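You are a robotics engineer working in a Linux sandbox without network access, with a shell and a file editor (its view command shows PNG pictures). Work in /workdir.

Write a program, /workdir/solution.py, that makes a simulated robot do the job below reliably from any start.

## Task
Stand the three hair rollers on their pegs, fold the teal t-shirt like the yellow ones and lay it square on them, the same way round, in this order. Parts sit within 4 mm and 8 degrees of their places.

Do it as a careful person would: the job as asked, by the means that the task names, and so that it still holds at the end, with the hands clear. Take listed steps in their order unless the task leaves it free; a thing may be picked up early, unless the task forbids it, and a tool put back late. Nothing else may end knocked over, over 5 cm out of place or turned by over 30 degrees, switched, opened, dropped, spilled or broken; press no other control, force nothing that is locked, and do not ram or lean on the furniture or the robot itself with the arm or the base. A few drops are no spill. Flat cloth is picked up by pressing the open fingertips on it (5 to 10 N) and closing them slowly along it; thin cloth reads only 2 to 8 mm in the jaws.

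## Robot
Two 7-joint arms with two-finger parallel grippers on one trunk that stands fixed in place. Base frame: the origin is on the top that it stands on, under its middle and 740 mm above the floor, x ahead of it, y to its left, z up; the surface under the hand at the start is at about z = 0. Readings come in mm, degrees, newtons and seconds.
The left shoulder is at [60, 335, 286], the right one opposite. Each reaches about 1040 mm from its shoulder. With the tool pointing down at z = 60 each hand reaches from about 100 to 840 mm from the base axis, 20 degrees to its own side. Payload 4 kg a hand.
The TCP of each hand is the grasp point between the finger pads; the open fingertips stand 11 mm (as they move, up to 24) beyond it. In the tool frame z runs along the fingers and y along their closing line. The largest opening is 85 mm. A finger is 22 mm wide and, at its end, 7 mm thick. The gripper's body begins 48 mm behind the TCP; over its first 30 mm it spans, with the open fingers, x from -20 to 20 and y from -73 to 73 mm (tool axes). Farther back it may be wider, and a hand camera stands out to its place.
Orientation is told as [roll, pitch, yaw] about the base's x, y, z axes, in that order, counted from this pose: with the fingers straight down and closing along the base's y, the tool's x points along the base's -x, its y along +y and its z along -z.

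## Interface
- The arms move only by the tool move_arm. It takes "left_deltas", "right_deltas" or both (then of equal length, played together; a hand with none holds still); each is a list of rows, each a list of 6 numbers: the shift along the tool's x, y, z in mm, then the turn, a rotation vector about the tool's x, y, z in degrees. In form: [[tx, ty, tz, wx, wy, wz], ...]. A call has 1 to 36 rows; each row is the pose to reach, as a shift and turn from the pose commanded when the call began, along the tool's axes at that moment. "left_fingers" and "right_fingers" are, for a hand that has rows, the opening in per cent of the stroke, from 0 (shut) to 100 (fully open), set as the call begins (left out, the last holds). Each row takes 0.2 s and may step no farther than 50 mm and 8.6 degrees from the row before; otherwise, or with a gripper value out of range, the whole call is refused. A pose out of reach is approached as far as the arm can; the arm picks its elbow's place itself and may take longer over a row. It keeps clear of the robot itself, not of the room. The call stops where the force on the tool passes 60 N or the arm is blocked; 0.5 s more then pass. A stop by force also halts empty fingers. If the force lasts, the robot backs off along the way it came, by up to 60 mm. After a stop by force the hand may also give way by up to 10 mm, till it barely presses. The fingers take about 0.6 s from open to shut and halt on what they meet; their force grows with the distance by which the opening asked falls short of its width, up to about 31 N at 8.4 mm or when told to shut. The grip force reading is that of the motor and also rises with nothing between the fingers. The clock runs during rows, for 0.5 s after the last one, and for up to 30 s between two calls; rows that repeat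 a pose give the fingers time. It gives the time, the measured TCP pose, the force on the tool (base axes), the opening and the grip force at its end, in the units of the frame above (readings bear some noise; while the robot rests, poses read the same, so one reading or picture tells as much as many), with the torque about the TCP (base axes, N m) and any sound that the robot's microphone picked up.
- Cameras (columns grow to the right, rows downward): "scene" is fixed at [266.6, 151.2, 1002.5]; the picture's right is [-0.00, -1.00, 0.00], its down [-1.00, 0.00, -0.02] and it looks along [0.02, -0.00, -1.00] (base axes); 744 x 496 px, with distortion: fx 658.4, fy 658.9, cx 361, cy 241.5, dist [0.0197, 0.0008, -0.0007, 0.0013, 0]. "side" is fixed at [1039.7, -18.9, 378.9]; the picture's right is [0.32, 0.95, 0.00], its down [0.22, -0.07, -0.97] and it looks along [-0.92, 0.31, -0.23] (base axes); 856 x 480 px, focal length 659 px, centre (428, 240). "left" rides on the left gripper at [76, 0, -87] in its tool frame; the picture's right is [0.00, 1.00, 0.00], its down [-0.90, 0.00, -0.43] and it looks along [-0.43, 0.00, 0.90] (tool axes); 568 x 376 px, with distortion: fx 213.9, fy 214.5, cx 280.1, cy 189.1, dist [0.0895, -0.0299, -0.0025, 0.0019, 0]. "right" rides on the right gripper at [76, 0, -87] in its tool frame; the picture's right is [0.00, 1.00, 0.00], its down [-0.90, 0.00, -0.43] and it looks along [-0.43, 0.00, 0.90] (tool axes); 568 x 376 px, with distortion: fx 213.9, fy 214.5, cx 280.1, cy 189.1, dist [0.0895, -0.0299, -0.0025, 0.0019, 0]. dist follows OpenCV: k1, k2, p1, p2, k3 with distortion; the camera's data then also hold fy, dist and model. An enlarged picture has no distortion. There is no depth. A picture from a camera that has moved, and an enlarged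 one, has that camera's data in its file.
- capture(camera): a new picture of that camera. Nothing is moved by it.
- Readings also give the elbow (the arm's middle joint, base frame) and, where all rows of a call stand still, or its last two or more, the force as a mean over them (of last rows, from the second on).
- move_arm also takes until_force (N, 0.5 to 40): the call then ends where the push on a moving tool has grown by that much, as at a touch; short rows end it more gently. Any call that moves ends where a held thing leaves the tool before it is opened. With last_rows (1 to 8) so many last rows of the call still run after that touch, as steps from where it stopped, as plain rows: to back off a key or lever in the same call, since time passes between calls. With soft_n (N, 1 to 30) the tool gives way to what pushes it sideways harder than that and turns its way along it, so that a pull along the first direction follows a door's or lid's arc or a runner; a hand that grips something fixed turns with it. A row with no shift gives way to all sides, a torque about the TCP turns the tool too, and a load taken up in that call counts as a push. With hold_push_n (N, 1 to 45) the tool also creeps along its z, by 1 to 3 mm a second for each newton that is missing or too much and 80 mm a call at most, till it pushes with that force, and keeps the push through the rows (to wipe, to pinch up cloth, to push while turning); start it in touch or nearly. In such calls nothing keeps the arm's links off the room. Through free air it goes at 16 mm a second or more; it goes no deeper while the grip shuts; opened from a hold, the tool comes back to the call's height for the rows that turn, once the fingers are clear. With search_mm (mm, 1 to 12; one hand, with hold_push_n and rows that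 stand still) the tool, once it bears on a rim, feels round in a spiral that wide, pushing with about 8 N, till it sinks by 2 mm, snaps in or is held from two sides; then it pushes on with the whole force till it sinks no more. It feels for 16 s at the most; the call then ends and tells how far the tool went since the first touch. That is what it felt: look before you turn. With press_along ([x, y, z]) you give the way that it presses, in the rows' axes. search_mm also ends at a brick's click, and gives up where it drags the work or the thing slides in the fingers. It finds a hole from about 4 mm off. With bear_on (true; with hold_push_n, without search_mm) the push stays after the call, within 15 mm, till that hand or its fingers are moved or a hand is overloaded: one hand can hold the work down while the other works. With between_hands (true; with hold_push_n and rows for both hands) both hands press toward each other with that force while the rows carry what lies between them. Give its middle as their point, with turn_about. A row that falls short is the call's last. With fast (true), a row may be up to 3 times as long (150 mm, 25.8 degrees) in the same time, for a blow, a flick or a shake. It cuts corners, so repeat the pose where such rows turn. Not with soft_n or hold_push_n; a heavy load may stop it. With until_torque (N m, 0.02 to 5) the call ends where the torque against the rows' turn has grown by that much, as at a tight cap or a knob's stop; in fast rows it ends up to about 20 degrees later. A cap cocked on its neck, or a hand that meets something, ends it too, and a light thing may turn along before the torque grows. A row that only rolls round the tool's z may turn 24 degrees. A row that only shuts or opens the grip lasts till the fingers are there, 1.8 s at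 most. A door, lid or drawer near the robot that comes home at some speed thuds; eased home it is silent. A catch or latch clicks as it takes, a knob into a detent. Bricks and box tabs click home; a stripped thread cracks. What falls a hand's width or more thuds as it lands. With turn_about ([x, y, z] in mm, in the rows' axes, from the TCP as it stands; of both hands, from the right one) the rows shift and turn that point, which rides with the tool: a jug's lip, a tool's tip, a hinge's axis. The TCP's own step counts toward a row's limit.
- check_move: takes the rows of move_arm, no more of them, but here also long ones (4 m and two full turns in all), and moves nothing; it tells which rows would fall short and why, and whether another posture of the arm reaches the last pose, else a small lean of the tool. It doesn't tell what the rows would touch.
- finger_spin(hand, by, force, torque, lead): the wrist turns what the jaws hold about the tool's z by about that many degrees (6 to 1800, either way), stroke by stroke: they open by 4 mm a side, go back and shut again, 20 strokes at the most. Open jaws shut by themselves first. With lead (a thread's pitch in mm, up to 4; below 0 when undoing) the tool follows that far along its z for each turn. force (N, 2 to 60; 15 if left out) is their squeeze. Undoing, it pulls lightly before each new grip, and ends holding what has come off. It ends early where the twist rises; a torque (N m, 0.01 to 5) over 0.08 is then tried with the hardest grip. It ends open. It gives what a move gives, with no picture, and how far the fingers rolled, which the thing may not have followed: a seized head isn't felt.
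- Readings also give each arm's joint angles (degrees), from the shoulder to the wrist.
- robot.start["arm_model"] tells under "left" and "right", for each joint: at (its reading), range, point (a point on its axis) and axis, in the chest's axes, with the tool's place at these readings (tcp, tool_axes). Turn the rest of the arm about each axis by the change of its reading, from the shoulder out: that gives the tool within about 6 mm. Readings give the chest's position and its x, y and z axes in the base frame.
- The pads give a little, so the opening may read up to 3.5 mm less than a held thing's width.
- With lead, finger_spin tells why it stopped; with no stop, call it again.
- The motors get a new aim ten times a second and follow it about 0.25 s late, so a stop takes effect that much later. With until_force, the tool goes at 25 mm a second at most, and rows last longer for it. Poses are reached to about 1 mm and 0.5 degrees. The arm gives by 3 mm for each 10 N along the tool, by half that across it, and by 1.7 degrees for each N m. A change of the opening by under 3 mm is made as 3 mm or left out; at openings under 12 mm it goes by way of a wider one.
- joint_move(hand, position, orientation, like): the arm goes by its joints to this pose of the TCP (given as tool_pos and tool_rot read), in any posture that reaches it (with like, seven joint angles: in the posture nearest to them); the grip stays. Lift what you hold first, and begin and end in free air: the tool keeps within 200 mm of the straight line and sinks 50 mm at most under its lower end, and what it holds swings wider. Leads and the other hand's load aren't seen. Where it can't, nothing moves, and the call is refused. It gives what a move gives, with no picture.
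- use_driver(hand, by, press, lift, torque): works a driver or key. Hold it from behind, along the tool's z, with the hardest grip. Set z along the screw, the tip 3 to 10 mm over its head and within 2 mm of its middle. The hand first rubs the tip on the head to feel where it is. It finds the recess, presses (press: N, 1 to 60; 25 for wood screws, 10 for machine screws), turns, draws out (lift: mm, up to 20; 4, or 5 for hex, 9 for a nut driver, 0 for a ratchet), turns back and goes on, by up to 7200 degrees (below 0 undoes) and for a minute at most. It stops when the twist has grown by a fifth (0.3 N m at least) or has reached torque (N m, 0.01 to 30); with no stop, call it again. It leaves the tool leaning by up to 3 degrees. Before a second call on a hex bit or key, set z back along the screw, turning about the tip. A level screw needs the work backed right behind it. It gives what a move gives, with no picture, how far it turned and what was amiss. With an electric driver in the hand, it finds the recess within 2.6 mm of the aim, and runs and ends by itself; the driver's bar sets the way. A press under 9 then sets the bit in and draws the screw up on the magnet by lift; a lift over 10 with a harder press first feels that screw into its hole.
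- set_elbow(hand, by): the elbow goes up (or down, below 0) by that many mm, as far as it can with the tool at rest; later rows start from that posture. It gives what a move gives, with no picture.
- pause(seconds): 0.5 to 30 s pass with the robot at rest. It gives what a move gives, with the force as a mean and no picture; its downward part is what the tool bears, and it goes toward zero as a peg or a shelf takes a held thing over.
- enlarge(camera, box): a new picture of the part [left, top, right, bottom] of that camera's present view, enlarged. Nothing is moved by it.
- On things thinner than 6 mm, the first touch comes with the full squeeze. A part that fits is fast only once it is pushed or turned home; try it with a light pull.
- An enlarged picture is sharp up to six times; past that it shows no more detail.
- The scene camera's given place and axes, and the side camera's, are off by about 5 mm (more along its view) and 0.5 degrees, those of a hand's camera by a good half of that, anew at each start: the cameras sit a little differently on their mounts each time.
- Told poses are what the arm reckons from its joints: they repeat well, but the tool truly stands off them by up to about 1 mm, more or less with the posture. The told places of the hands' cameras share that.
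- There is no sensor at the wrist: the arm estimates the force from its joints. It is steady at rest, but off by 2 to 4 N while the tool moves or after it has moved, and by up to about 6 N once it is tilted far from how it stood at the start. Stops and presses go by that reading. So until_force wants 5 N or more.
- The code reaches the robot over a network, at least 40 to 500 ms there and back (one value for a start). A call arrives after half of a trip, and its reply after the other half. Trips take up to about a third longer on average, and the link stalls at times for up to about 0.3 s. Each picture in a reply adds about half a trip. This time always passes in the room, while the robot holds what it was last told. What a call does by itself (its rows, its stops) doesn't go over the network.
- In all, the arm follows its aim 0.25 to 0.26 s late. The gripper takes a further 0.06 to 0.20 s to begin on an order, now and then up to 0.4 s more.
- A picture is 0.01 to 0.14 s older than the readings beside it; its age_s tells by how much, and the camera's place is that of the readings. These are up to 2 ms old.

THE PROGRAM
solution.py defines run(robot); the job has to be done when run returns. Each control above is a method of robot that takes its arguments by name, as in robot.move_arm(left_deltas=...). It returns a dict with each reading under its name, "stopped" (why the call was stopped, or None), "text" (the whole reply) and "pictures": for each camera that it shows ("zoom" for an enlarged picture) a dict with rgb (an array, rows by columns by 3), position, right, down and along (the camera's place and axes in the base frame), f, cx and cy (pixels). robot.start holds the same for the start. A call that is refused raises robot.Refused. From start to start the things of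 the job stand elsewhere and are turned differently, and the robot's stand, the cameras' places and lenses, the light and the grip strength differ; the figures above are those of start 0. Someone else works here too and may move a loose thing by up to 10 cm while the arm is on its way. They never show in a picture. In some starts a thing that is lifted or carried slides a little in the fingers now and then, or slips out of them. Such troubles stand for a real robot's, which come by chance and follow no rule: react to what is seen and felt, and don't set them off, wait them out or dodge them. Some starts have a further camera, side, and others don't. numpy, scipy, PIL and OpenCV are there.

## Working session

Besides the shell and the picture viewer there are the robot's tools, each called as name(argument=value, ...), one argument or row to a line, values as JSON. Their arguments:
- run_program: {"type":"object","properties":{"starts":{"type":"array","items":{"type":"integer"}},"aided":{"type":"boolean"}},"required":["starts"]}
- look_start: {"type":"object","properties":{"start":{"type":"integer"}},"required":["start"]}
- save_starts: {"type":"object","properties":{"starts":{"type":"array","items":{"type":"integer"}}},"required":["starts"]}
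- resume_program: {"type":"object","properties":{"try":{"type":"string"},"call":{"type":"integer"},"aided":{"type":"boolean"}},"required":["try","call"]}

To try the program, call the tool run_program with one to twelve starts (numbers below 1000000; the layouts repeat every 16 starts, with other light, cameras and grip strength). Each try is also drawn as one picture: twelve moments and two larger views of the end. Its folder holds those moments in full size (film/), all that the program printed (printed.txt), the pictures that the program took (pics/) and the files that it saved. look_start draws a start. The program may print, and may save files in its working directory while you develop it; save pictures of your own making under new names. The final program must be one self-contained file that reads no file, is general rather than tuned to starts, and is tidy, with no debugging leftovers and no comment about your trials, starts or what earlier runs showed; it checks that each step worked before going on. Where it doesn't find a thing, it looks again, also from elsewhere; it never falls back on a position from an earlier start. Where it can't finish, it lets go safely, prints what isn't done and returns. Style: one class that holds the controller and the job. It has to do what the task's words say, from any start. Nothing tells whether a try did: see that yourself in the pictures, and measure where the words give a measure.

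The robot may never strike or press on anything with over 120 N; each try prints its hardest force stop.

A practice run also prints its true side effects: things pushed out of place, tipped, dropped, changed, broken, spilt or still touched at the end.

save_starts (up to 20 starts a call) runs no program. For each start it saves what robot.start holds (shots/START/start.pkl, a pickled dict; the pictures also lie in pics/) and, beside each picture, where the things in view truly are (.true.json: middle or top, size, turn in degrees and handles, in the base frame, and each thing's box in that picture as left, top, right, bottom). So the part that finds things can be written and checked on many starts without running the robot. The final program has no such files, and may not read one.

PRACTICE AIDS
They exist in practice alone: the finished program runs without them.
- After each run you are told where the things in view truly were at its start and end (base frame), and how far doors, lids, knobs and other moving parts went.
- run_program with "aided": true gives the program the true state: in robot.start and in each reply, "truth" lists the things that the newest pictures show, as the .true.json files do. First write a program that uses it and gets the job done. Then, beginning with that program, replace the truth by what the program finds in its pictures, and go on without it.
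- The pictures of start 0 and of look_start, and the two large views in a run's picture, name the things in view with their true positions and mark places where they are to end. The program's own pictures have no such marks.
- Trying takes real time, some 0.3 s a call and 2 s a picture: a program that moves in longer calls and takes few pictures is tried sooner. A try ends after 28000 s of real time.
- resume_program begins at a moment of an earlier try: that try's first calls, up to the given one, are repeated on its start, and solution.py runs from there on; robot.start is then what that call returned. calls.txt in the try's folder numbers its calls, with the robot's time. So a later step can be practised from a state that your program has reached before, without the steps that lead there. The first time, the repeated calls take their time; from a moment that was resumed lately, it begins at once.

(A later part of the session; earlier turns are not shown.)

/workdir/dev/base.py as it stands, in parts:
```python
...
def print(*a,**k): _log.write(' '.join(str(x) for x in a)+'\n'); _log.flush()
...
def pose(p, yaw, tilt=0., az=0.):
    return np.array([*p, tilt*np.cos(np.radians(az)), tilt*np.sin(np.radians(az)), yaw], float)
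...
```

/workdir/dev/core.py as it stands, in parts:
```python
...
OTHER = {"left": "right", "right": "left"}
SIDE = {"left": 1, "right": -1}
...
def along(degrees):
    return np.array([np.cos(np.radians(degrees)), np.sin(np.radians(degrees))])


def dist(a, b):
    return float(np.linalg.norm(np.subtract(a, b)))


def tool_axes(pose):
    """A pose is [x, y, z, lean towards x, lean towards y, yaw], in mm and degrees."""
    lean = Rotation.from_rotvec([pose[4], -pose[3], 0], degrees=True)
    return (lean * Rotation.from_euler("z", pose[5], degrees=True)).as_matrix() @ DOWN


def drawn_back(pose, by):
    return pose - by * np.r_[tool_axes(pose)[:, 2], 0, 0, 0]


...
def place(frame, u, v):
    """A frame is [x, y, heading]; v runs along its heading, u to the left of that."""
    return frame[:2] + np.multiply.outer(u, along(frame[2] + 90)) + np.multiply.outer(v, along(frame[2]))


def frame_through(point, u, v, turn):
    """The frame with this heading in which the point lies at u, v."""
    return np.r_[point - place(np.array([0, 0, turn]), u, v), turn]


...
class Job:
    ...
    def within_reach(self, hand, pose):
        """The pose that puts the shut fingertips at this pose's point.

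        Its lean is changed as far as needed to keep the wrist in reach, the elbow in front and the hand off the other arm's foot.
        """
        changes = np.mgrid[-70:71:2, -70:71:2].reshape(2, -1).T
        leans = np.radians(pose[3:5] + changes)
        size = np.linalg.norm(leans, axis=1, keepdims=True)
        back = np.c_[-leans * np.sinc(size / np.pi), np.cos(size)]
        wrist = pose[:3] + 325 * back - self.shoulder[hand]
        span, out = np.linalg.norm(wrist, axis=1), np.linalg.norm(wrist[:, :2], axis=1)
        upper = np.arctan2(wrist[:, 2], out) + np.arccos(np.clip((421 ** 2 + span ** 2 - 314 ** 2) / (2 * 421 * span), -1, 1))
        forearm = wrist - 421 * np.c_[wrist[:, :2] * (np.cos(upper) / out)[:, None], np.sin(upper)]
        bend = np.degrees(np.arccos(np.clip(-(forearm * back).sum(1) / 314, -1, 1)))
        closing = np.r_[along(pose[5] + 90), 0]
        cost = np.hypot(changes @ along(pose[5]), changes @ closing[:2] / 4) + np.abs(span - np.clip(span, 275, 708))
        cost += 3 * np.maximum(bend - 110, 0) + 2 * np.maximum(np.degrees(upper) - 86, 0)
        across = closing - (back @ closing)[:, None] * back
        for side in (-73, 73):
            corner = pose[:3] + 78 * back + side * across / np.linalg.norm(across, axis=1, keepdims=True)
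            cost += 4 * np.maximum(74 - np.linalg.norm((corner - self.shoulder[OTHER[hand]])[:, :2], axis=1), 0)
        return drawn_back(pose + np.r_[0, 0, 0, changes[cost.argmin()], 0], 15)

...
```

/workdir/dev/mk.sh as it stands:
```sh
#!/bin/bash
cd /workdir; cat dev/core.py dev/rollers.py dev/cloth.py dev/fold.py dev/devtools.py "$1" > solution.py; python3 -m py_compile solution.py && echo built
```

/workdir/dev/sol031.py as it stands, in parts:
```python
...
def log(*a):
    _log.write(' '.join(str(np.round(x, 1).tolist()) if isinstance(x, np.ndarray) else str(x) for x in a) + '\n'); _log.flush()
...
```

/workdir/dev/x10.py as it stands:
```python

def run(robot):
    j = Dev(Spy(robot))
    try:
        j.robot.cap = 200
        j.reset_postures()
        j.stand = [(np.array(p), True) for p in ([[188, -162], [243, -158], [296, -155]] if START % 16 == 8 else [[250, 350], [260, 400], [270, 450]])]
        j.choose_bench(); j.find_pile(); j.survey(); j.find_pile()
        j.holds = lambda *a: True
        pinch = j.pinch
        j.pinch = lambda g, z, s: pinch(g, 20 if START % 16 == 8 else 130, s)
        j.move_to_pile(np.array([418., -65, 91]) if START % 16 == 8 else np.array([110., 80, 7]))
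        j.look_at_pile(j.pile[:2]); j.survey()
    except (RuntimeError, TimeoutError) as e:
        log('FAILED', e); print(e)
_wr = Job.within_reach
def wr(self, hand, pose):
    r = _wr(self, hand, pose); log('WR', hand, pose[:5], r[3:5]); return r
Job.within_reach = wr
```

run_program(
  starts=[8,24,40,0,5,6,13,14,10],
)

```text
start 8: the program ran to its end; ended at 67 s after 31 calls; force stops 0; side effects: none; picture: runs/048_start8/film.png
truly, at the start (base frame, mm): roller stand middle [241.0, -157.0, 39.0], turned -86.0 degrees; hair roller middle [115.0, -130.0, 39.0], turned -86.0 degrees; hair roller middle [87.0, -203.0, 39.0], turned -86.0 degrees; hair roller middle [40.0, -148.0, 39.0], turned -86.0 degrees; teal t-shirt middle [174.0, 143.0, 36.0], its own corners (two of the hem, then the upper outer ends) [[247.0, 139.0, 3.0], [162.0, 122.0, 20.0], [158.0, 244.0, 1.0], [228.0, 66.0, 1.0]], the middle of its top edge [81.0, 191.0, 3.0], 17% lying open; roller board middle [169.0, -162.0, 4.0], turned -86.0 degrees
truly, at the end (base frame, mm): roller stand middle [241.0, -157.0, 39.0], turned -86.0 degrees; hair roller middle [115.0, -130.0, 39.0], turned -86.0 degrees; hair roller middle [87.0, -203.0, 39.0], turned -86.0 degrees; hair roller middle [40.0, -148.0, 39.0], turned -86.0 degrees; teal t-shirt middle [174.0, 143.0, 36.0], its own corners (two of the hem, then the upper outer ends) [[247.0, 139.0, 3.0], [162.0, 122.0, 20.0], [158.0, 244.0, 1.0], [228.0, 66.0, 1.0]], the middle of its top edge [81.0, 191.0, 3.0], 17% lying open; roller board middle [169.0, -162.0, 4.0], turned -86.0 degrees

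start 24: the program ran to its end; ended at 53 s after 32 calls; force stops 0; side effects: none; picture: runs/048_start24/film.png
truly, at the start (base frame, mm): roller stand middle [241.0, -157.0, 39.0], turned -86.0 degrees; hair roller middle [115.0, -130.0, 39.0], turned -86.0 degrees; hair roller middle [87.0, -203.0, 39.0], turned -86.0 degrees; hair roller middle [40.0, -148.0, 39.0], turned -86.0 degrees; teal t-shirt middle [174.0, 143.0, 36.0], its own corners (two of the hem, then the upper outer ends) [[247.0, 139.0, 3.0], [162.0, 122.0, 20.0], [158.0, 244.0, 1.0], [228.0, 66.0, 1.0]], the middle of its top edge [81.0, 191.0, 3.0], 17% lying open; roller board middle [169.0, -162.0, 4.0], turned -86.0 degrees
truly, at the end (base frame, mm): roller stand middle [241.0, -157.0, 39.0], turned -86.0 degrees; hair roller middle [115.0, -130.0, 39.0], turned -86.0 degrees; hair roller middle [87.0, -203.0, 39.0], turned -86.0 degrees; hair roller middle [40.0, -148.0, 39.0], turned -86.0 degrees; teal t-shirt middle [174.0, 143.0, 36.0], its own corners (two of the hem, then the upper outer ends) [[247.0, 139.0, 3.0], [162.0, 122.0, 20.0], [158.0, 244.0, 1.0], [228.0, 66.0, 1.0]], the middle of its top edge [81.0, 191.0, 3.0], 17% lying open; roller board middle [169.0, -162.0, 4.0], turned -86.0 degrees

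start 40: the program ran to its end; ended at 72 s after 31 calls; force stops 0; side effects: none; picture: runs/048_start40/film.png
truly, at the start (base frame, mm): roller stand middle [241.0, -158.0, 39.0], turned -86.0 degrees; hair roller middle [115.0, -131.0, 39.0], turned -86.0 degrees; hair roller middle [87.0, -204.0, 39.0], turned -86.0 degrees; hair roller middle [40.0, -148.0, 39.0], turned -86.0 degrees; teal t-shirt middle [174.0, 143.0, 36.0], its own corners (two of the hem, then the upper outer ends) [[247.0, 139.0, 3.0], [162.0, 122.0, 20.0], [158.0, 244.0, 1.0], [228.0, 66.0, 1.0]], the middle of its top edge [81.0, 191.0, 3.0], 17% lying open; roller board middle [169.0, -162.0, 4.0], turned -86.0 degrees
truly, at the end (base frame, mm): roller stand middle [241.0, -158.0, 39.0], turned -86.0 degrees; hair roller middle [115.0, -131.0, 39.0], turned -86.0 degrees; hair roller middle [87.0, -204.0, 39.0], turned -86.0 degrees; hair roller middle [40.0, -148.0, 39.0], turned -86.0 degrees; teal t-shirt middle [174.0, 143.0, 36.0], its own corners (two of the hem, then the upper outer ends) [[247.0, 139.0, 3.0], [162.0, 122.0, 20.0], [158.0, 244.0, 1.0], [228.0, 66.0, 1.0]], the middle of its top edge [81.0, 191.0, 3.0], 17% lying open; roller board middle [169.0, -162.0, 4.0], turned -86.0 degrees

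start 0: the program ran to its end; ended at 45 s after 29 calls; force stops 0; side effects: none; picture: runs/048_start0/film.png
truly, at the start (base frame, mm): roller stand middle [284.0, 369.0, 39.0], turned 103.0 degrees; hair roller middle [413.0, 363.0, 39.0], turned 103.0 degrees; hair roller middle [429.0, 440.0, 39.0], turned 103.0 degrees; hair roller middle [484.0, 393.0, 39.0], turned 103.0 degrees; teal t-shirt middle [335.0, 81.0, 35.0], its own corners (two of the hem, then the upper outer ends) [[360.0, 21.0, 1.0], [313.0, 72.0, 1.0], [347.0, 187.0, 2.0], [375.0, 105.0, 1.0]], the middle of its top edge [356.0, 96.0, 78.0], 17% lying open; roller board middle [354.0, 386.0, 4.0], turned 103.0 degrees; folded yellow t-shirt middle [375.0, -175.0, 39.0], turned 73.0 degrees; folded yellow t-shirt middle [365.0, -175.0, 18.0], turned 70.0 degrees; linen board middle [369.0, -176.0, 4.0], turned 72.0 degrees
truly, at the end (base frame, mm): roller stand middle [284.0, 369.0, 39.0], turned 103.0 degrees; hair roller middle [413.0, 363.0, 39.0], turned 103.0 degrees; hair roller middle [429.0, 440.0, 39.0], turned 103.0 degrees; hair roller middle [484.0, 393.0, 39.0], turned 103.0 degrees; teal t-shirt middle [335.0, 81.0, 35.0], its own corners (two of the hem, then the upper outer ends) [[360.0, 21.0, 1.0], [313.0, 72.0, 1.0], [347.0, 187.0, 2.0], [375.0, 105.0, 1.0]], the middle of its top edge [356.0, 96.0, 78.0], 17% lying open; folded yellow t-shirt middle [375.0, -175.0, 39.0], turned 73.0 degrees; folded yellow t-shirt middle [365.0, -175.0, 18.0], turned 70.0 degrees; linen board middle [369.0, -176.0, 4.0], turned 72.0 degrees; roller board middle [354.0, 386.0, 4.0], turned 103.0 degrees

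start 5: the program ran to its end; ended at 51 s after 30 calls; force stops 0; side effects: none; picture: runs/048_start5/film.png
truly, at the start (base frame, mm): roller stand middle [241.0, 437.0, 39.0], turned 80.0 degrees; hair roller middle [357.0, 382.0, 39.0], turned 80.0 degrees; hair roller middle [402.0, 446.0, 39.0], turned 80.0 degrees; hair roller middle [434.0, 382.0, 39.0], turned 80.0 degrees; teal t-shirt middle [309.0, 119.0, 35.0], its own corners (two of the hem, then the upper outer ends) [[284.0, 179.0, 1.0], [331.0, 128.0, 1.0], [297.0, 13.0, 2.0], [269.0, 94.0, 1.0]], the middle of its top edge [288.0, 104.0, 78.0], 17% lying open; folded yellow t-shirt middle [323.0, -187.0, 39.0], turned 82.0 degrees; roller board middle [312.0, 425.0, 4.0], turned 80.0 degrees; folded yellow t-shirt middle [314.0, -183.0, 18.0], turned 80.0 degrees; linen board middle [318.0, -189.0, 4.0], turned 81.0 degrees
truly, at the end (base frame, mm): roller stand middle [241.0, 437.0, 39.0], turned 80.0 degrees; hair roller middle [357.0, 382.0, 39.0], turned 80.0 degrees; hair roller middle [402.0, 446.0, 39.0], turned 80.0 degrees; hair roller middle [434.0, 382.0, 39.0], turned 80.0 degrees; teal t-shirt middle [309.0, 119.0, 35.0], its own corners (two of the hem, then the upper outer ends) [[284.0, 179.0, 1.0], [331.0, 128.0, 1.0], [297.0, 13.0, 2.0], [269.0, 94.0, 1.0]], the middle of its top edge [288.0, 104.0, 78.0], 17% lying open; folded yellow t-shirt middle [323.0, -187.0, 39.0], turned 82.0 degrees; folded yellow t-shirt middle [314.0, -183.0, 18.0], turned 80.0 degrees; linen board middle [318.0, -189.0, 4.0], turned 81.0 degrees

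start 6: the program ran to its end; ended at 58 s after 32 calls; force stops 0; side effects: none; picture: runs/048_start6/film.png
truly, at the start (base frame, mm): roller stand middle [252.0, 426.0, 39.0], turned 104.0 degrees; hair roller middle [381.0, 422.0, 39.0], turned 104.0 degrees; hair roller middle [396.0, 499.0, 39.0], turned 104.0 degrees; hair roller middle [452.0, 453.0, 39.0], turned 104.0 degrees; teal t-shirt middle [335.0, 81.0, 35.0], its own corners (two of the hem, then the upper outer ends) [[360.0, 21.0, 1.0], [313.0, 72.0, 1.0], [347.0, 187.0, 2.0], [375.0, 105.0, 1.0]], the middle of its top edge [356.0, 96.0, 78.0], 17% lying open; roller board middle [322.0, 444.0, 4.0], turned 104.0 degrees; folded yellow t-shirt middle [323.0, -186.0, 39.0], turned 67.0 degrees; folded yellow t-shirt middle [313.0, -190.0, 18.0], turned 64.0 degrees; linen board middle [317.0, -187.0, 4.0], turned 66.0 degrees
truly, at the end (base frame, mm): roller stand middle [252.0, 426.0, 39.0], turned 104.0 degrees; hair roller middle [381.0, 422.0, 39.0], turned 104.0 degrees; hair roller middle [396.0, 499.0, 39.0], turned 104.0 degrees; hair roller middle [452.0, 453.0, 39.0], turned 104.0 degrees; teal t-shirt middle [335.0, 81.0, 35.0], its own corners (two of the hem, then the upper outer ends) [[360.0, 21.0, 1.0], [313.0, 72.0, 1.0], [347.0, 187.0, 2.0], [375.0, 105.0, 1.0]], the middle of its top edge [356.0, 96.0, 78.0], 17% lying open; folded yellow t-shirt middle [323.0, -186.0, 39.0], turned 67.0 degrees; folded yellow t-shirt middle [313.0, -190.0, 18.0], turned 64.0 degrees; linen board middle [317.0, -187.0, 4.0], turned 66.0 degrees

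start 13: the program ran to its end; ended at 53 s after 29 calls; force stops 0; side effects: none; picture: runs/048_start13/film.png
truly, at the start (base frame, mm): roller stand middle [292.0, 404.0, 39.0], turned 101.0 degrees; hair roller middle [420.0, 393.0, 39.0], turned 101.0 degrees; hair roller middle [439.0, 469.0, 39.0], turned 101.0 degrees; hair roller middle [493.0, 421.0, 39.0], turned 101.0 degrees; teal t-shirt middle [326.0, 107.0, 36.0], its own corners (two of the hem, then the upper outer ends) [[253.0, 111.0, 3.0], [338.0, 128.0, 20.0], [342.0, 6.0, 1.0], [272.0, 184.0, 1.0]], the middle of its top edge [419.0, 59.0, 3.0], 17% lying open; roller board middle [363.0, 418.0, 4.0], turned 101.0 degrees; folded yellow t-shirt middle [329.0, -271.0, 39.0], turned 118.0 degrees; folded yellow t-shirt middle [322.0, -279.0, 18.0], turned 116.0 degrees; linen board middle [325.0, -276.0, 4.0], turned 117.0 degrees
truly, at the end (base frame, mm): roller stand middle [292.0, 404.0, 39.0], turned 101.0 degrees; hair roller middle [420.0, 393.0, 39.0], turned 101.0 degrees; hair roller middle [439.0, 469.0, 39.0], turned 101.0 degrees; hair roller middle [493.0, 421.0, 39.0], turned 101.0 degrees; teal t-shirt middle [326.0, 107.0, 36.0], its own corners (two of the hem, then the upper outer ends) [[253.0, 111.0, 3.0], [338.0, 128.0, 20.0], [342.0, 6.0, 1.0], [272.0, 184.0, 1.0]], the middle of its top edge [419.0, 59.0, 3.0], 17% lying open; folded yellow t-shirt middle [329.0, -271.0, 39.0], turned 118.0 degrees; folded yellow t-shirt middle [322.0, -279.0, 18.0], turned 116.0 degrees; linen board middle [325.0, -276.0, 4.0], turned 117.0 degrees

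start 14: the program ran to its end; ended at 58 s after 33 calls; force stops 0; side effects: none; picture: runs/048_start14/film.png
truly, at the start (base frame, mm): roller stand middle [236.0, 394.0, 39.0], turned 94.0 degrees; hair roller middle [362.0, 368.0, 39.0], turned 94.0 degrees; hair roller middle [390.0, 441.0, 39.0], turned 94.0 degrees; hair roller middle [437.0, 386.0, 39.0], turned 94.0 degrees; teal t-shirt middle [326.0, 107.0, 36.0], its own corners (two of the hem, then the upper outer ends) [[253.0, 111.0, 3.0], [338.0, 128.0, 20.0], [342.0, 6.0, 1.0], [272.0, 184.0, 1.0]], the middle of its top edge [419.0, 59.0, 3.0], 17% lying open; folded yellow t-shirt middle [330.0, -197.0, 39.0], turned 110.0 degrees; roller board middle [308.0, 399.0, 4.0], turned 94.0 degrees; folded yellow t-shirt middle [321.0, -209.0, 18.0], turned 107.0 degrees; linen board middle [325.0, -201.0, 4.0], turned 108.0 degrees
truly, at the end (base frame, mm): roller stand middle [236.0, 394.0, 39.0], turned 94.0 degrees; hair roller middle [362.0, 368.0, 39.0], turned 94.0 degrees; hair roller middle [390.0, 441.0, 39.0], turned 94.0 degrees; hair roller middle [437.0, 386.0, 39.0], turned 94.0 degrees; teal t-shirt middle [326.0, 107.0, 36.0], its own corners (two of the hem, then the upper outer ends) [[253.0, 111.0, 3.0], [338.0, 128.0, 20.0], [342.0, 6.0, 1.0], [272.0, 184.0, 1.0]], the middle of its top edge [419.0, 59.0, 3.0], 17% lying open; folded yellow t-shirt middle [330.0, -197.0, 39.0], turned 110.0 degrees; folded yellow t-shirt middle [321.0, -209.0, 18.0], turned 107.0 degrees; linen board middle [325.0, -201.0, 4.0], turned 108.0 degrees; roller board middle [308.0, 399.0, 4.0], turned 94.0 degrees

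start 10: the program ran to its end; ended at 45 s after 31 calls; force stops 0; side effects: none; picture: runs/048_start10/film.png
truly, at the start (base frame, mm): roller stand middle [295.0, 416.0, 39.0], turned 97.0 degrees; hair roller middle [422.0, 395.0, 39.0], turned 97.0 degrees; hair roller middle [447.0, 469.0, 39.0], turned 97.0 degrees; hair roller middle [496.0, 417.0, 39.0], turned 97.0 degrees; teal t-shirt middle [335.0, 81.0, 35.0], its own corners (two of the hem, then the upper outer ends) [[360.0, 21.0, 1.0], [313.0, 72.0, 1.0], [347.0, 187.0, 2.0], [375.0, 105.0, 1.0]], the middle of its top edge [356.0, 96.0, 78.0], 17% lying open; roller board middle [367.0, 424.0, 4.0], turned 97.0 degrees; folded yellow t-shirt middle [379.0, -227.0, 39.0], turned 81.0 degrees; folded yellow t-shirt middle [369.0, -222.0, 18.0], turned 78.0 degrees; linen board middle [373.0, -228.0, 4.0], turned 80.0 degrees
truly, at the end (base frame, mm): roller stand middle [295.0, 416.0, 39.0], turned 97.0 degrees; hair roller middle [422.0, 395.0, 39.0], turned 97.0 degrees; hair roller middle [447.0, 469.0, 39.0], turned 97.0 degrees; hair roller middle [496.0, 417.0, 39.0], turned 97.0 degrees; teal t-shirt middle [335.0, 81.0, 35.0], its own corners (two of the hem, then the upper outer ends) [[360.0, 21.0, 1.0], [313.0, 72.0, 1.0], [347.0, 187.0, 2.0], [375.0, 105.0, 1.0]], the middle of its top edge [356.0, 96.0, 78.0], 17% lying open; folded yellow t-shirt middle [379.0, -227.0, 39.0], turned 81.0 degrees; folded yellow t-shirt middle [369.0, -222.0, 18.0], turned 78.0 degrees; linen board middle [373.0, -228.0, 4.0], turned 80.0 degrees
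```

```bash
cd /workdir && grep -E 'reach|stopped|FAIL' runs/048_*/log.txt | cut -c1-400; tail -37 runs/048_start8/log.txt | grep -E '^WR|L .* R |FAIL' | cut -c1-200 | head -27; python3 - <<'EOF'
import glob,re
for f in sorted(glob.glob('/workdir/runs/048_*/log.txt')):
    t=open(f).read(); t=t[t.index('WR'):]
    E=[(h,int(x),int(y)) for h,x,y in re.findall(r'([LR]) \S+ F\S+ w\S+ E(-?\d+),(-?\d+)',t)]
    print(f[-20:], *[(h,min(x for k,x,y in E if k==h),min(y for k,x,y in E if k==h),max(y for k,x,y in E if k==h)) for h in 'LR'], max(map(float,re.findall(r'dt=([\d.]+)',t))))
EOF
```

```text
runs/048_start24/log.txt:#22 move n=15 t=39.3 dt=3.0 real=3 L 112,607,134 F-0,-1,-1 w0.0 E102,561 J-78,34,33,115,-34,73,25 R 179,457,147 F1,0,-0 w0.0 E237,-10 J62,61,-46,63,62,40,-9  right hand out of reach, approached as far as the arm can: row 11 (row 11: the arm would meet the other arm; short by 20.0 mm and 4.0 degrees)
runs/048_start24/log.txt:#24 move n=4 t=42.4 dt=3.1 real=2 L 102,616,154 F2,-2,0 w43.9 E187,586 J-62,42,63,113,-42,88,38 R 175,446,176 F-0,1,6 w44.4 E236,-26 J61,57,-47,66,62,39,-11 stopped in row 4 (left hand): the arm was blocked (arm near the other arm); the commanded pose is now the meas
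runs/048_start24/log.txt:#25 move n=3 t=44.1 dt=1.7 real=1 L 139,647,225 F-1,-2,-0 w43.9 E204,470 J-42,28,64,105,-30,83,8 R 210,433,221 F0,1,0 w44.4 E198,-5 J68,58,-40,44,44,64,10  left hand out of reach, approached as far as the arm can: row 3 (row 3: the arm would meet the other arm; short by 30.0 mm and 6.0 degrees) right hand out of reach, approached as far as the arm can: row 3 (row 3: the ar
runs/048_start24/log.txt:#26 move n=13 t=45.3 dt=1.2 real=2 L 140,647,231 F-0,1,-1 w85.2 E144,416 J-42,16,50,109,-18,70,5 R 210,432,222 F1,0,-2 w44.4 E198,-2 J68,58,-40,41,42,66,10  right hand out of reach, approached as far as the arm can: row 1 (row 1: the arm would meet the other arm; short by 6.0 mm and 12.0 degrees)
runs/048_start40/log.txt:#21 move n=15 t=51.4 dt=4.1 real=3 L 116,599,134 F-0,-0,-1 w0.0 E105,556 J-77,33,33,116,-34,72,24 R 182,450,144 F1,-2,-1 w0.0 E189,-10 J69,55,-27,65,41,32,0  right hand out of reach, approached as far as the arm can: row 11 (row 11: the arm would meet the other arm; short by 16.0 mm and 3.0 degrees)
runs/048_start40/log.txt:#23 move n=4 t=55.0 dt=3.6 real=2 L 109,605,148 F-0,-0,-3 w44.7 E193,584 J-61,42,63,115,-42,87,39 R 180,444,165 F1,-1,2 w44.7 E187,-21 J69,53,-27,66,40,32,0 stopped in row 4 (left hand): the arm was blocked (arm near the other arm); the commanded pose is now the meas
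runs/048_start8/log.txt:#21 move n=15 t=48.2 dt=3.1 real=3 L 116,603,135 F2,-1,1 w0.0 E102,557 J-78,33,32,116,-34,73,24 R 181,454,144 F-1,-0,0 w0.0 E193,-9 J68,56,-28,64,42,32,1  right hand out of reach, approached as far as the arm can: row 11 (row 11: the arm would meet the other arm; short by 17.0 mm and 3.0 degrees)
runs/048_start8/log.txt:#23 move n=4 t=51.5 dt=3.3 real=2 L 107,611,154 F1,-0,1 w44.9 E164,571 J-65,38,55,113,-39,84,33 R 180,444,171 F0,2,6 w43.9 E192,-25 J68,53,-29,66,41,32,0 stopped in row 4 (left hand): the arm was blocked (arm near the other arm); the commanded pose is now the meas
#14 move n=7 t=33.5 dt=3.0 real=2 L 485,178,71 F1,-0,0 w50.4 E317,186 J30,44,22,92,-21,60,-1 R 341,175,69 F-0,1,1 w49.9 E224,-65 J59,48,-13,82,28,49,-85 
#15 move n=2 t=34.5 dt=1.0 real=1 L 485,178,45 F1,1,-0 w50.4 E330,182 J30,47,21,92,-22,57,0 R 342,175,44 F0,1,1 w49.9 E227,-54 J60,50,-12,83,29,46,-86 
#16 move n=3 t=36.3 dt=1.8 real=1 L 485,178,49 F1,-0,-1 w0.0 E328,183 J30,46,21,92,-22,57,0 R 342,176,47 F0,1,0 w0.0 E227,-55 J60,50,-12,83,29,46,-86 
WR left [487.8, 178.3, 135.0, -22.0, -0.4] [-22.0, -0.4]
WR left [487.8, 178.3, 305.0, -30.0, -0.5] [-26.0, -10.5]
WR right [339.8, 175.7, 135.0, 22.0, 0.4] [22.0, 0.4]
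WR right [339.8, 175.7, 305.0, 30.0, 0.5] [30.0, 0.5]
#17 move n=10 t=39.1 dt=2.8 real=2 L 493,180,319 F-0,-0,-0 w0.0 E314,251 J18,39,20,56,-24,112,-5 R 334,175,317 F-2,-0,-2 w0.0 E131,-130 J72,30,-8,72,34,74,-86 
WR left [409.8, 441.1, 325.0, -19.7, -27.7] [-17.7, -29.7]
WR right [323.9, 320.6, 325.0, 19.7, 27.7] [19.7, 27.7]
#18 move n=8 t=42.1 dt=3.0 real=2 L 414,447,338 F-2,-2,1 w0.0 E283,381 J-11,32,36,71,-27,116,-10 R 321,314,337 F-1,0,-1 w0.0 E183,-135 J59,34,-24,67,32,53,-36 
WR left [297.0, 655.1, 308.0, 12.4, -38.0] [12.4, -38.0]
WR right [342.8, 514.3, 308.0, -12.4, 38.0] [5.6, 46.0]
#19 move n=12 t=45.1 dt=3.0 real=2 L 294,663,320 F1,-2,1 w0.0 E198,547 J-56,37,30,68,-34,116,-26 R 343,504,316 F-2,-2,-0 w0.0 E261,-26 J58,61,-44,31,34,49,30 
WR left [286.6, 651.7, 273.0, 12.4, -38.0] [12.4, -38.0]
WR left [238.1, 635.9, 223.0, 17.1, -36.5] [17.1, -36.5]
WR left [141.1, 604.4, 137.0, 24.5, -26.7] [24.5, -26.7]
WR left [67.8, 580.6, 74.0, 28.7, -7.5] [28.7, -7.5]
WR right [332.3, 510.9, 273.0, -12.4, 38.0] [1.6, 44.0]
WR right [283.8, 495.1, 223.0, -7.6, 39.6] [-7.6, 39.6]
WR right [186.8, 463.6, 137.0, 4.1, 36.0] [4.1, 36.0]
WR right [113.6, 439.8, 74.0, 18.8, 22.9] [18.8, 22.9]
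#21 move n=15 t=48.2 dt=3.1 real=3 L 116,603,135 F2,-1,1 w0.0 E102,557 J-78,33,32,116,-34,73,24 R 181,454,144 F-1,-0,0 w0.0 E193,-9 J68,56,-28,64,42,32,1  right hand out of reach, approached as far as
#23 move n=4 t=51.5 dt=3.3 real=2 L 107,611,154 F1,-0,1 w44.9 E164,571 J-65,38,55,113,-39,84,33 R 180,444,171 F0,2,6 w43.9 E192,-25 J68,53,-29,66,41,32,0 stopped in row 4 (left hand): the arm was bloc
WR left [156.0, 652.3, 235.0, 4.3, -13.3] [4.3, -13.3]
WR right [227.0, 433.6, 235.0, -4.3, 13.3] [13.7, 19.3]
#24 move n=3 t=55.3 dt=3.8 real=2 L 155,656,248 F0,-1,-1 w44.9 E94,448 J-72,17,11,100,-10,76,-22 R 224,426,238 F-0,1,1 w43.9 E134,16 J79,58,-12,32,23,72,21 
s/048_start0/log.txt ('L', 97, 142, 567) ('R', 73, -299, -192) 4.0
/048_start10/log.txt ('L', 99, 143, 564) ('R', 68, -342, -212) 3.8
/048_start13/log.txt ('L', 106, 198, 509) ('R', 27, -409, -150) 4.3
/048_start14/log.txt ('L', 86, 284, 399) ('R', 45, -366, -158) 3.7
/048_start24/log.txt ('L', 101, 235, 586) ('R', 104, -345, 19) 3.7
/048_start40/log.txt ('L', 18, 249, 584) ('R', 101, -314, 12) 4.4
s/048_start5/log.txt ('L', 92, 194, 529) ('R', 42, -359, -221) 4.2
s/048_start6/log.txt ('L', 89, 106, 560) ('R', 45, -358, -247) 4.3
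s/048_start8/log.txt ('L', 43, 28, 571) ('R', 99, -315, 16) 4.3
```

```bash
cd /workdir && python3 - <<'EOF'
def sub(p,a,b):
    s=open(p).read(); assert s.count(a)==1,(p,a,s.count(a)); open(p,'w').write(s.replace(a,b))
sub('dev/core.py','''        for side in (-73, 73):
            corner = pose[:3] + 78 * back + side * across / np.linalg.norm(across, axis=1, keepdims=True)
            cost += 4 * np.maximum(74 - np.linalg.norm((corner - self.shoulder[OTHER[hand]])[:, :2], axis=1), 0)
''','''        for length, aside, gap in ((78, -73, 74), (78, 73, 74), (165, 0, 120), (325, 0, 160)):
            off = (pose[:3] + length * back + aside * across - self.shoulder[OTHER[hand]])[:, :2] * [1, SIDE[hand]]
            cost += 3 * np.maximum(gap - np.linalg.norm(np.maximum(off, 0), axis=1), 0)
''')
sub('dev/core.py','''        across = closing - (back @ closing)[:, None] * back
''','''        across = closing - (back @ closing)[:, None] * back
        across /= np.linalg.norm(across, axis=1, keepdims=True)
''')
EOF
dev/mk.sh dev/x10.py
```

```text
built
```

run_program(
  starts=[8,24,40,56,13],
)

```text
start 8: the program ran to its end; ended at 69 s after 31 calls; force stops 0; side effects: none; picture: runs/049_start8/film.png
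truly, at the start (base frame, mm): roller stand middle [241.0, -157.0, 39.0], turned -86.0 degrees; hair roller middle [115.0, -130.0, 39.0], turned -86.0 degrees; hair roller middle [87.0, -203.0, 39.0], turned -86.0 degrees; hair roller middle [40.0, -148.0, 39.0], turned -86.0 degrees; teal t-shirt middle [174.0, 143.0, 36.0], its own corners (two of the hem, then the upper outer ends) [[247.0, 139.0, 3.0], [162.0, 122.0, 20.0], [158.0, 244.0, 1.0], [228.0, 66.0, 1.0]], the middle of its top edge [81.0, 191.0, 3.0], 17% lying open; roller board middle [169.0, -162.0, 4.0], turned -86.0 degrees
truly, at the end (base frame, mm): roller stand middle [241.0, -157.0, 39.0], turned -86.0 degrees; hair roller middle [115.0, -130.0, 39.0], turned -86.0 degrees; hair roller middle [87.0, -203.0, 39.0], turned -86.0 degrees; hair roller middle [40.0, -148.0, 39.0], turned -86.0 degrees; teal t-shirt middle [174.0, 143.0, 36.0], its own corners (two of the hem, then the upper outer ends) [[247.0, 139.0, 3.0], [162.0, 122.0, 20.0], [158.0, 244.0, 1.0], [228.0, 66.0, 1.0]], the middle of its top edge [81.0, 191.0, 3.0], 17% lying open; roller board middle [169.0, -162.0, 4.0], turned -86.0 degrees

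start 24: the program ran to its end; ended at 57 s after 32 calls; force stops 0; side effects: none; picture: runs/049_start24/film.png
truly, at the start (base frame, mm): roller stand middle [241.0, -157.0, 39.0], turned -86.0 degrees; hair roller middle [115.0, -130.0, 39.0], turned -86.0 degrees; hair roller middle [87.0, -203.0, 39.0], turned -86.0 degrees; hair roller middle [40.0, -148.0, 39.0], turned -86.0 degrees; teal t-shirt middle [174.0, 143.0, 36.0], its own corners (two of the hem, then the upper outer ends) [[247.0, 139.0, 3.0], [162.0, 122.0, 20.0], [158.0, 244.0, 1.0], [228.0, 66.0, 1.0]], the middle of its top edge [81.0, 191.0, 3.0], 17% lying open; roller board middle [169.0, -162.0, 4.0], turned -86.0 degrees
truly, at the end (base frame, mm): roller stand middle [241.0, -157.0, 39.0], turned -86.0 degrees; hair roller middle [115.0, -130.0, 39.0], turned -86.0 degrees; hair roller middle [87.0, -203.0, 39.0], turned -86.0 degrees; hair roller middle [40.0, -148.0, 39.0], turned -86.0 degrees; teal t-shirt middle [174.0, 143.0, 36.0], its own corners (two of the hem, then the upper outer ends) [[247.0, 139.0, 3.0], [162.0, 122.0, 20.0], [158.0, 244.0, 1.0], [228.0, 66.0, 1.0]], the middle of its top edge [81.0, 191.0, 3.0], 17% lying open; roller board middle [169.0, -162.0, 4.0], turned -86.0 degrees

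start 40: the program ran to its end; ended at 70 s after 31 calls; force stops 0; side effects: none; picture: runs/049_start40/film.png
truly, at the start (base frame, mm): roller stand middle [241.0, -158.0, 39.0], turned -86.0 degrees; hair roller middle [115.0, -131.0, 39.0], turned -86.0 degrees; hair roller middle [87.0, -204.0, 39.0], turned -86.0 degrees; hair roller middle [40.0, -148.0, 39.0], turned -86.0 degrees; teal t-shirt middle [174.0, 143.0, 36.0], its own corners (two of the hem, then the upper outer ends) [[247.0, 139.0, 3.0], [162.0, 122.0, 20.0], [158.0, 244.0, 1.0], [228.0, 66.0, 1.0]], the middle of its top edge [81.0, 191.0, 3.0], 17% lying open; roller board middle [169.0, -162.0, 4.0], turned -86.0 degrees
truly, at the end (base frame, mm): roller stand middle [241.0, -158.0, 39.0], turned -86.0 degrees; hair roller middle [115.0, -131.0, 39.0], turned -86.0 degrees; hair roller middle [87.0, -204.0, 39.0], turned -86.0 degrees; hair roller middle [40.0, -148.0, 39.0], turned -86.0 degrees; teal t-shirt middle [174.0, 143.0, 36.0], its own corners (two of the hem, then the upper outer ends) [[247.0, 139.0, 3.0], [162.0, 122.0, 20.0], [158.0, 244.0, 1.0], [228.0, 66.0, 1.0]], the middle of its top edge [81.0, 191.0, 3.0], 17% lying open; roller board middle [169.0, -162.0, 4.0], turned -86.0 degrees

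start 56: the program ran to its end; ended at 63 s after 31 calls; force stops 0; side effects: none; picture: runs/049_start56/film.png
truly, at the start (base frame, mm): roller stand middle [241.0, -158.0, 39.0], turned -86.0 degrees; hair roller middle [115.0, -131.0, 39.0], turned -86.0 degrees; hair roller middle [87.0, -204.0, 39.0], turned -86.0 degrees; hair roller middle [40.0, -148.0, 39.0], turned -86.0 degrees; teal t-shirt middle [174.0, 143.0, 36.0], its own corners (two of the hem, then the upper outer ends) [[247.0, 139.0, 3.0], [162.0, 122.0, 20.0], [158.0, 244.0, 1.0], [228.0, 66.0, 1.0]], the middle of its top edge [81.0, 191.0, 3.0], 17% lying open; roller board middle [169.0, -162.0, 4.0], turned -86.0 degrees
truly, at the end (base frame, mm): roller stand middle [241.0, -158.0, 39.0], turned -86.0 degrees; hair roller middle [115.0, -131.0, 39.0], turned -86.0 degrees; hair roller middle [87.0, -204.0, 39.0], turned -86.0 degrees; hair roller middle [40.0, -148.0, 39.0], turned -86.0 degrees; teal t-shirt middle [174.0, 143.0, 36.0], its own corners (two of the hem, then the upper outer ends) [[247.0, 139.0, 3.0], [162.0, 122.0, 20.0], [158.0, 244.0, 1.0], [228.0, 66.0, 1.0]], the middle of its top edge [81.0, 191.0, 3.0], 17% lying open; roller board middle [169.0, -162.0, 4.0], turned -86.0 degrees

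start 13: the program ran to its end; ended at 52 s after 29 calls; force stops 0; side effects: none; picture: runs/049_start13/film.png
truly, at the start (base frame, mm): roller stand middle [292.0, 404.0, 39.0], turned 101.0 degrees; hair roller middle [420.0, 393.0, 39.0], turned 101.0 degrees; hair roller middle [439.0, 469.0, 39.0], turned 101.0 degrees; hair roller middle [493.0, 421.0, 39.0], turned 101.0 degrees; teal t-shirt middle [326.0, 107.0, 36.0], its own corners (two of the hem, then the upper outer ends) [[253.0, 111.0, 3.0], [338.0, 128.0, 20.0], [342.0, 6.0, 1.0], [272.0, 184.0, 1.0]], the middle of its top edge [419.0, 59.0, 3.0], 17% lying open; roller board middle [363.0, 418.0, 4.0], turned 101.0 degrees; folded yellow t-shirt middle [329.0, -271.0, 39.0], turned 118.0 degrees; folded yellow t-shirt middle [322.0, -279.0, 18.0], turned 116.0 degrees; linen board middle [325.0, -276.0, 4.0], turned 117.0 degrees
truly, at the end (base frame, mm): roller stand middle [292.0, 404.0, 39.0], turned 101.0 degrees; hair roller middle [420.0, 393.0, 39.0], turned 101.0 degrees; hair roller middle [439.0, 469.0, 39.0], turned 101.0 degrees; hair roller middle [493.0, 421.0, 39.0], turned 101.0 degrees; teal t-shirt middle [326.0, 107.0, 36.0], its own corners (two of the hem, then the upper outer ends) [[253.0, 111.0, 3.0], [338.0, 128.0, 20.0], [342.0, 6.0, 1.0], [272.0, 184.0, 1.0]], the middle of its top edge [419.0, 59.0, 3.0], 17% lying open; folded yellow t-shirt middle [329.0, -271.0, 39.0], turned 118.0 degrees; folded yellow t-shirt middle [322.0, -279.0, 18.0], turned 116.0 degrees; linen board middle [325.0, -276.0, 4.0], turned 117.0 degrees
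```

```bash
cd /workdir && grep -E 'reach|stopped|FAIL' runs/049_*/log.txt | cut -c1-400; tail -26 runs/049_start8/log.txt | grep -E '^WR|L .* R |FAIL' | cut -c1-200 | head -17; tail -30 runs/049_start13/log.txt | grep -E '^WR left|L .* R |FAIL' | cut -c1-200 | head -10; grep ^pile runs/049*/log.txt
```

```text
#18 move n=8 t=42.7 dt=2.3 real=2 L 416,447,339 F-0,1,2 w0.0 E283,382 J-12,32,36,71,-28,116,-10 R 321,313,337 F-2,2,1 w0.0 E182,-135 J60,34,-24,68,33,53,-36 
WR left [299.2, 653.3, 308.0, 11.7, -38.3] [11.7, -38.3]
WR right [342.5, 511.8, 308.0, -11.7, 38.3] [8.3, 44.3]
#19 move n=12 t=45.7 dt=3.0 real=3 L 297,661,319 F1,-2,2 w0.0 E200,546 J-56,37,30,68,-34,116,-25 R 342,501,317 F-2,-1,0 w0.0 E250,-22 J59,60,-42,31,36,51,27 
WR left [288.7, 650.1, 273.0, 11.7, -38.3] [11.7, -38.3]
WR left [239.9, 635.2, 223.0, 16.5, -36.8] [16.5, -36.8]
WR left [142.4, 605.4, 137.0, 24.0, -27.2] [24.0, -27.2]
WR left [68.7, 582.9, 74.0, 28.6, -8.0] [28.6, -8.0]
WR right [331.9, 508.6, 273.0, -11.7, 38.3] [0.3, 44.3]
WR right [283.2, 493.7, 223.0, -6.9, 39.7] [-6.9, 39.7]
WR right [185.6, 463.8, 137.0, 4.7, 35.9] [-15.3, 29.9]
WR right [112.0, 441.3, 74.0, 19.2, 22.6] [-50.8, 26.6]
#21 move n=16 t=50.0 dt=4.3 real=4 L 63,581,87 F1,-2,1 w0.0 E40,561 J-94,33,31,129,-43,57,52 R 124,436,80 F1,-2,2 w0.0 E311,8 J55,89,-67,29,11,68,43 
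#23 move n=4 t=52.8 dt=2.8 real=3 L 31,591,143 F1,-2,0 w44.9 E40,523 J-94,27,36,122,-34,68,45 R 174,410,117 F1,-2,3 w43.9 E338,-16 J50,86,-67,30,10,73,43 
WR left [158.1, 653.1, 235.0, 4.1, -13.4] [4.1, -13.4]
WR right [225.4, 433.1, 235.0, -4.1, 13.4] [-0.1, 23.4]
#24 move n=7 t=55.6 dt=2.8 real=2 L 156,655,249 F-0,-2,-0 w44.9 E136,445 J-54,18,34,100,-15,79,-14 R 227,427,246 F-1,-1,0 w43.9 E221,-9 J64,59,-43,35,35,70,19 
#15 move n=8 t=24.0 dt=2.4 real=3 L 343,191,318 F2,0,-2 w0.0 E115,508 J-69,27,-90,108,-5,67,65 R 360,28,318 F0,-3,-2 w0.0 E108,-244 J65,13,40,100,-41,65,-93 
WR left [259.0, -43.4, 325.0, 10.2, -32.4] [-11.8, -38.4]
#16 move n=6 t=26.1 dt=2.1 real=3 L 262,-34,336 F-0,1,-2 w0.0 E163,403 J-31,18,-80,110,-23,49,40 R 307,-192,338 F-1,-0,-1 w0.0 E98,-304 J44,6,52,107,-31,92,-58 
WR left [177.6, -272.2, 308.0, 18.8, -35.3] [18.8, -35.3]
#17 move n=10 t=29.7 dt=3.6 real=4 L 174,-264,319 F1,2,-0 w0.0 E117,198 J69,20,-24,95,46,37,-58 R 251,-412,320 F-0,-0,-1 w0.0 E210,-331 J3,20,60,104,-18,108,2 
WR left [187.4, -267.0, 273.0, 18.8, -35.3] [18.8, -35.3]
WR left [232.4, -243.1, 223.0, 14.4, -37.7] [14.4, -37.7]
WR left [322.4, -195.2, 137.0, 2.2, -36.2] [2.2, -36.2]
WR left [390.4, -159.0, 74.0, -14.6, -25.9] [-14.6, -25.9]
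#19 move n=15 t=34.0 dt=4.3 real=3 L 394,-152,86 F-1,1,-1 w0.0 E440,276 J10,66,-65,84,39,47,-9 R 467,-290,86 F-1,-0,-1 w0.0 E380,-156 J30,59,54,82,-37,91,-33 
runs/049_start13/log.txt:pile [330.0, -270.7, 26.0] 199.42 219.48
runs/049_start13/log.txt:pile [329.9, -270.9, 26.0] 199.57 219.71
runs/049_start24/log.txt:pile [188.7, 540.2, 15.0] 197.64 220.48
runs/049_start24/log.txt:pile [188.9, 542.6, 16.0] 196.69 222.33
runs/049_start24/log.txt:pile [189.0, 542.5, 195.0] 196.98 222.03
runs/049_start40/log.txt:pile [192.1, 536.6, 16.0] 198.62 222.79
runs/049_start40/log.txt:pile [192.7, 536.2, 196.0] 198.57 223.24
runs/049_start56/log.txt:pile [190.1, 539.8, 16.0] 203.1 228.43
runs/049_start56/log.txt:pile [190.2, 539.9, 196.0] 202.28 227.1
runs/049_start8/log.txt:pile [192.5, 539.9, 16.0] 199.26 224.11
runs/049_start8/log.txt:pile [192.7, 539.6, 195.0] 198.61 223.54
```

```bash
cd /workdir && sed -i 's/((78, -73, 74), (78, 73, 74), (165, 0, 120), (325, 0, 160))/((78, -73, 69), (78, 73, 69), (165, 0, 120), (325, 0, 150))/' dev/core.py && python3 - <<'EOF'
exec(open('/workdir/dev/core.py').read())
j=Job.__new__(Job); j.shoulder={'left':np.array([60,335,286.]),'right':np.array([60,-335,286.])}
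for P in ([192.7,536.2,196],[189,542.5,195],[187,540,197],[191,534,195]):
    P=np.array(P,float); pile=frame_through(place(P,0,105),0,105,P[2]+2)
    for v,z,lean,apart in [(29,137,15,33),(106,74,25,16)]:
        pose=np.r_[place(pile,74,v),z,-place(pile*[0,0,1],apart,lean),pile[2]-270]
        r=j.within_reach('right',pose); print(r.round(), end=' ')
        A=tool_axes(r); print([round(dist((r[:3]-63*A[:,2]+s*73*A[:,1])[:2],[60,335])) for s in (-1,1)])
for r in ([113,436,89,-26,18,-72],[141,435,105,-20,37,-72],[115,430,87,-36,29,-72],[130,437,103,-28,33,-72]):
    r=np.array(r,float); A=tool_axes(r); print([round(dist((r[:3]-63*A[:,2]+s*73*A[:,1])[:2],[60,335])) for s in (-1,1)])
EOF
```

```text
[189. 452. 150. -10.  32. -72.] [94, 235]
[125. 431.  82. -51.  27. -72.] [74, 191]
[185. 459. 150. -13.  30. -73.] [99, 238]
[119. 438.  82. -51.  29. -73.] [72, 190]
[186. 457. 150. -13.  30. -71.] [96, 237]
[121. 433.  82. -52.  27. -71.] [71, 190]
[187. 451. 150. -11.  30. -73.] [93, 234]
[121. 430.  82. -51.  27. -73.] [71, 188]
[58, 180]
[50, 191]
[47, 179]
[53, 189]
```

```bash
cd /workdir && sed -i 's/((78, -73, 69), (78, 73, 69), (165, 0, 120), (325, 0, 150))/((78, -73, 61), (78, 73, 61), (165, 0, 120), (325, 0, 150))/' dev/core.py && python3 - <<'EOF'
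exec(open('/workdir/dev/core.py').read())
j=Job.__new__(Job); j.shoulder={'left':np.array([60,335,286.]),'right':np.array([60,-335,286.])}
for P in ([192.7,536.2,196],[189,542.5,195],[187,540,197],[191,534,195]):
    P=np.array(P,float); pile=frame_through(place(P,0,105),0,105,P[2]+2)
    for v,z,lean,apart in [(29,137,15,33),(106,74,25,16)]:
        pose=np.r_[place(pile,74,v),z,-place(pile*[0,0,1],apart,lean),pile[2]-270]
        r=j.within_reach('right',pose); print(r.round(), end=' ')
        A=tool_axes(r); print([round(dist((r[:3]-63*A[:,2]+s*73*A[:,1])[:2],[60,335])) for s in (-1,1)], round(dist(r[:3]-310*A[:,2],[60,-335,286])))
EOF
```

```text
[188. 452. 149.  -4.  34. -72.] [88, 226] 642
[125. 431.  82. -49.  27. -72.] [71, 191] 705
[184. 459. 150.  -7.  32. -73.] [93, 230] 662
[119. 438.  82. -51.  29. -73.] [72, 190] 707
[184. 456. 150.  -7.  32. -71.] [90, 229] 658
[121. 433.  82. -52.  29. -71.] [69, 189] 702
[186. 450. 150.  -7.  32. -73.] [88, 228] 655
[121. 430.  82. -51.  27. -73.] [71, 188] 708
```

```bash
cd /workdir && python3 - <<'EOF'
def sub(p,a,b):
    s=open(p).read(); assert s.count(a)==1,(p,a,s.count(a)); open(p,'w').write(s.replace(a,b))
sub('dev/core.py','''        leans = np.radians(pose[3:5] + changes)
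        size = np.linalg.norm(leans, axis=1, keepdims=True)
        back = np.c_[-leans * np.sinc(size / np.pi), np.cos(size)]
''','''        turns = Rotation.from_rotvec((pose[3:5] + changes) @ [[0, -1, 0], [1, 0, 0]], degrees=True)
        closing = np.r_[along(pose[5] + 90), 0]
        back, across = turns.apply([0, 0, 1]), turns.apply(closing)
''')
sub('dev/core.py','''        closing = np.r_[along(pose[5] + 90), 0]
        cost =''','''        cost =''')
sub('dev/core.py','''        across = closing - (back @ closing)[:, None] * back
        across /= np.linalg.norm(across, axis=1, keepdims=True)
''','')
sub('dev/core.py','(78, -73, 61), (78, 73, 61)','(78, -73, 63), (78, 73, 63)')
EOF
cat > /tmp/t.py <<'EOF'
exec(open('/workdir/dev/core.py').read())
j=Job.__new__(Job); j.shoulder={'left':np.array([60,335,286.]),'right':np.array([60,-335,286.])}
for P in ([192.7,536.2,196],[189,542.5,195],[187,540,197],[191,534,195]):
    P=np.array(P,float); pile=frame_through(place(P,0,105),0,105,P[2]+2)
    for v,z,lean,apart in [(29,137,15,33),(106,74,25,16)]:
        pose=np.r_[place(pile,74,v),z,-place(pile*[0,0,1],apart,lean),pile[2]-270]
        r=j.within_reach('right',pose); print(r.round(), end=' ')
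        A=tool_axes(r); print([round(dist((r[:3]-63*A[:,2]+s*73*A[:,1])[:2],[60,335])) for s in (-1,1)], round(dist(r[:3]-310*A[:,2],[60,-335,286])))
for l in ([-26,18],[-30,20],[-35,21],[-40,23]):
    r=drawn_back(np.r_[pose[:3],l,pose[5]],15);A=tool_axes(r); print(l,[round(dist((r[:3]-63*A[:,2]+s*73*A[:,1])[:2],[60,335])) for s in (-1,1)], round(dist(r[:3]-310*A[:,2],[60,-335,286])),dist((r[:3]-150*A[:,2])[:2],[60,335]))
EOF
python3 /tmp/t.py
```

```text
[188. 452. 150.  -6.  32. -72.] [90, 230] 655
[125. 430.  82. -51.  29. -72.] [72, 191] 702
[184. 459. 150.  -9.  32. -73.] [94, 232] 665
[119. 438.  82. -51.  29. -73.] [72, 190] 707
[185. 456. 150.  -9.  32. -71.] [91, 231] 661
[121. 433.  82. -52.  27. -71.] [71, 190] 710
[186. 450. 150.  -7.  32. -73.] [88, 228] 655
[121. 430.  82. -51.  27. -73.] [71, 188] 708
[-26, 18] [56, 180] 703 131.86875061953518
[-30, 20] [56, 182] 699 139.19811849758563
[-35, 21] [58, 184] 702 149.7469405934984
[-40, 23] [61, 186] 701 158.89971146116915
```

```bash
cd /workdir && sed -i 's/(78, -73, 63), (78, 73, 63)/(78, -73, 58), (78, 73, 58)/' dev/core.py && python3 /tmp/t.py | head -4; dev/mk.sh dev/x10.py
```

```text
[188. 452. 149.  -4.  34. -72.] [88, 226] 642
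[124. 431.  83. -47.  25. -72.] [70, 191] 709
[183. 458. 149.  -5.  34. -73.] [90, 226] 650
[119. 438.  82. -51.  29. -73.] [72, 190] 707
built
```

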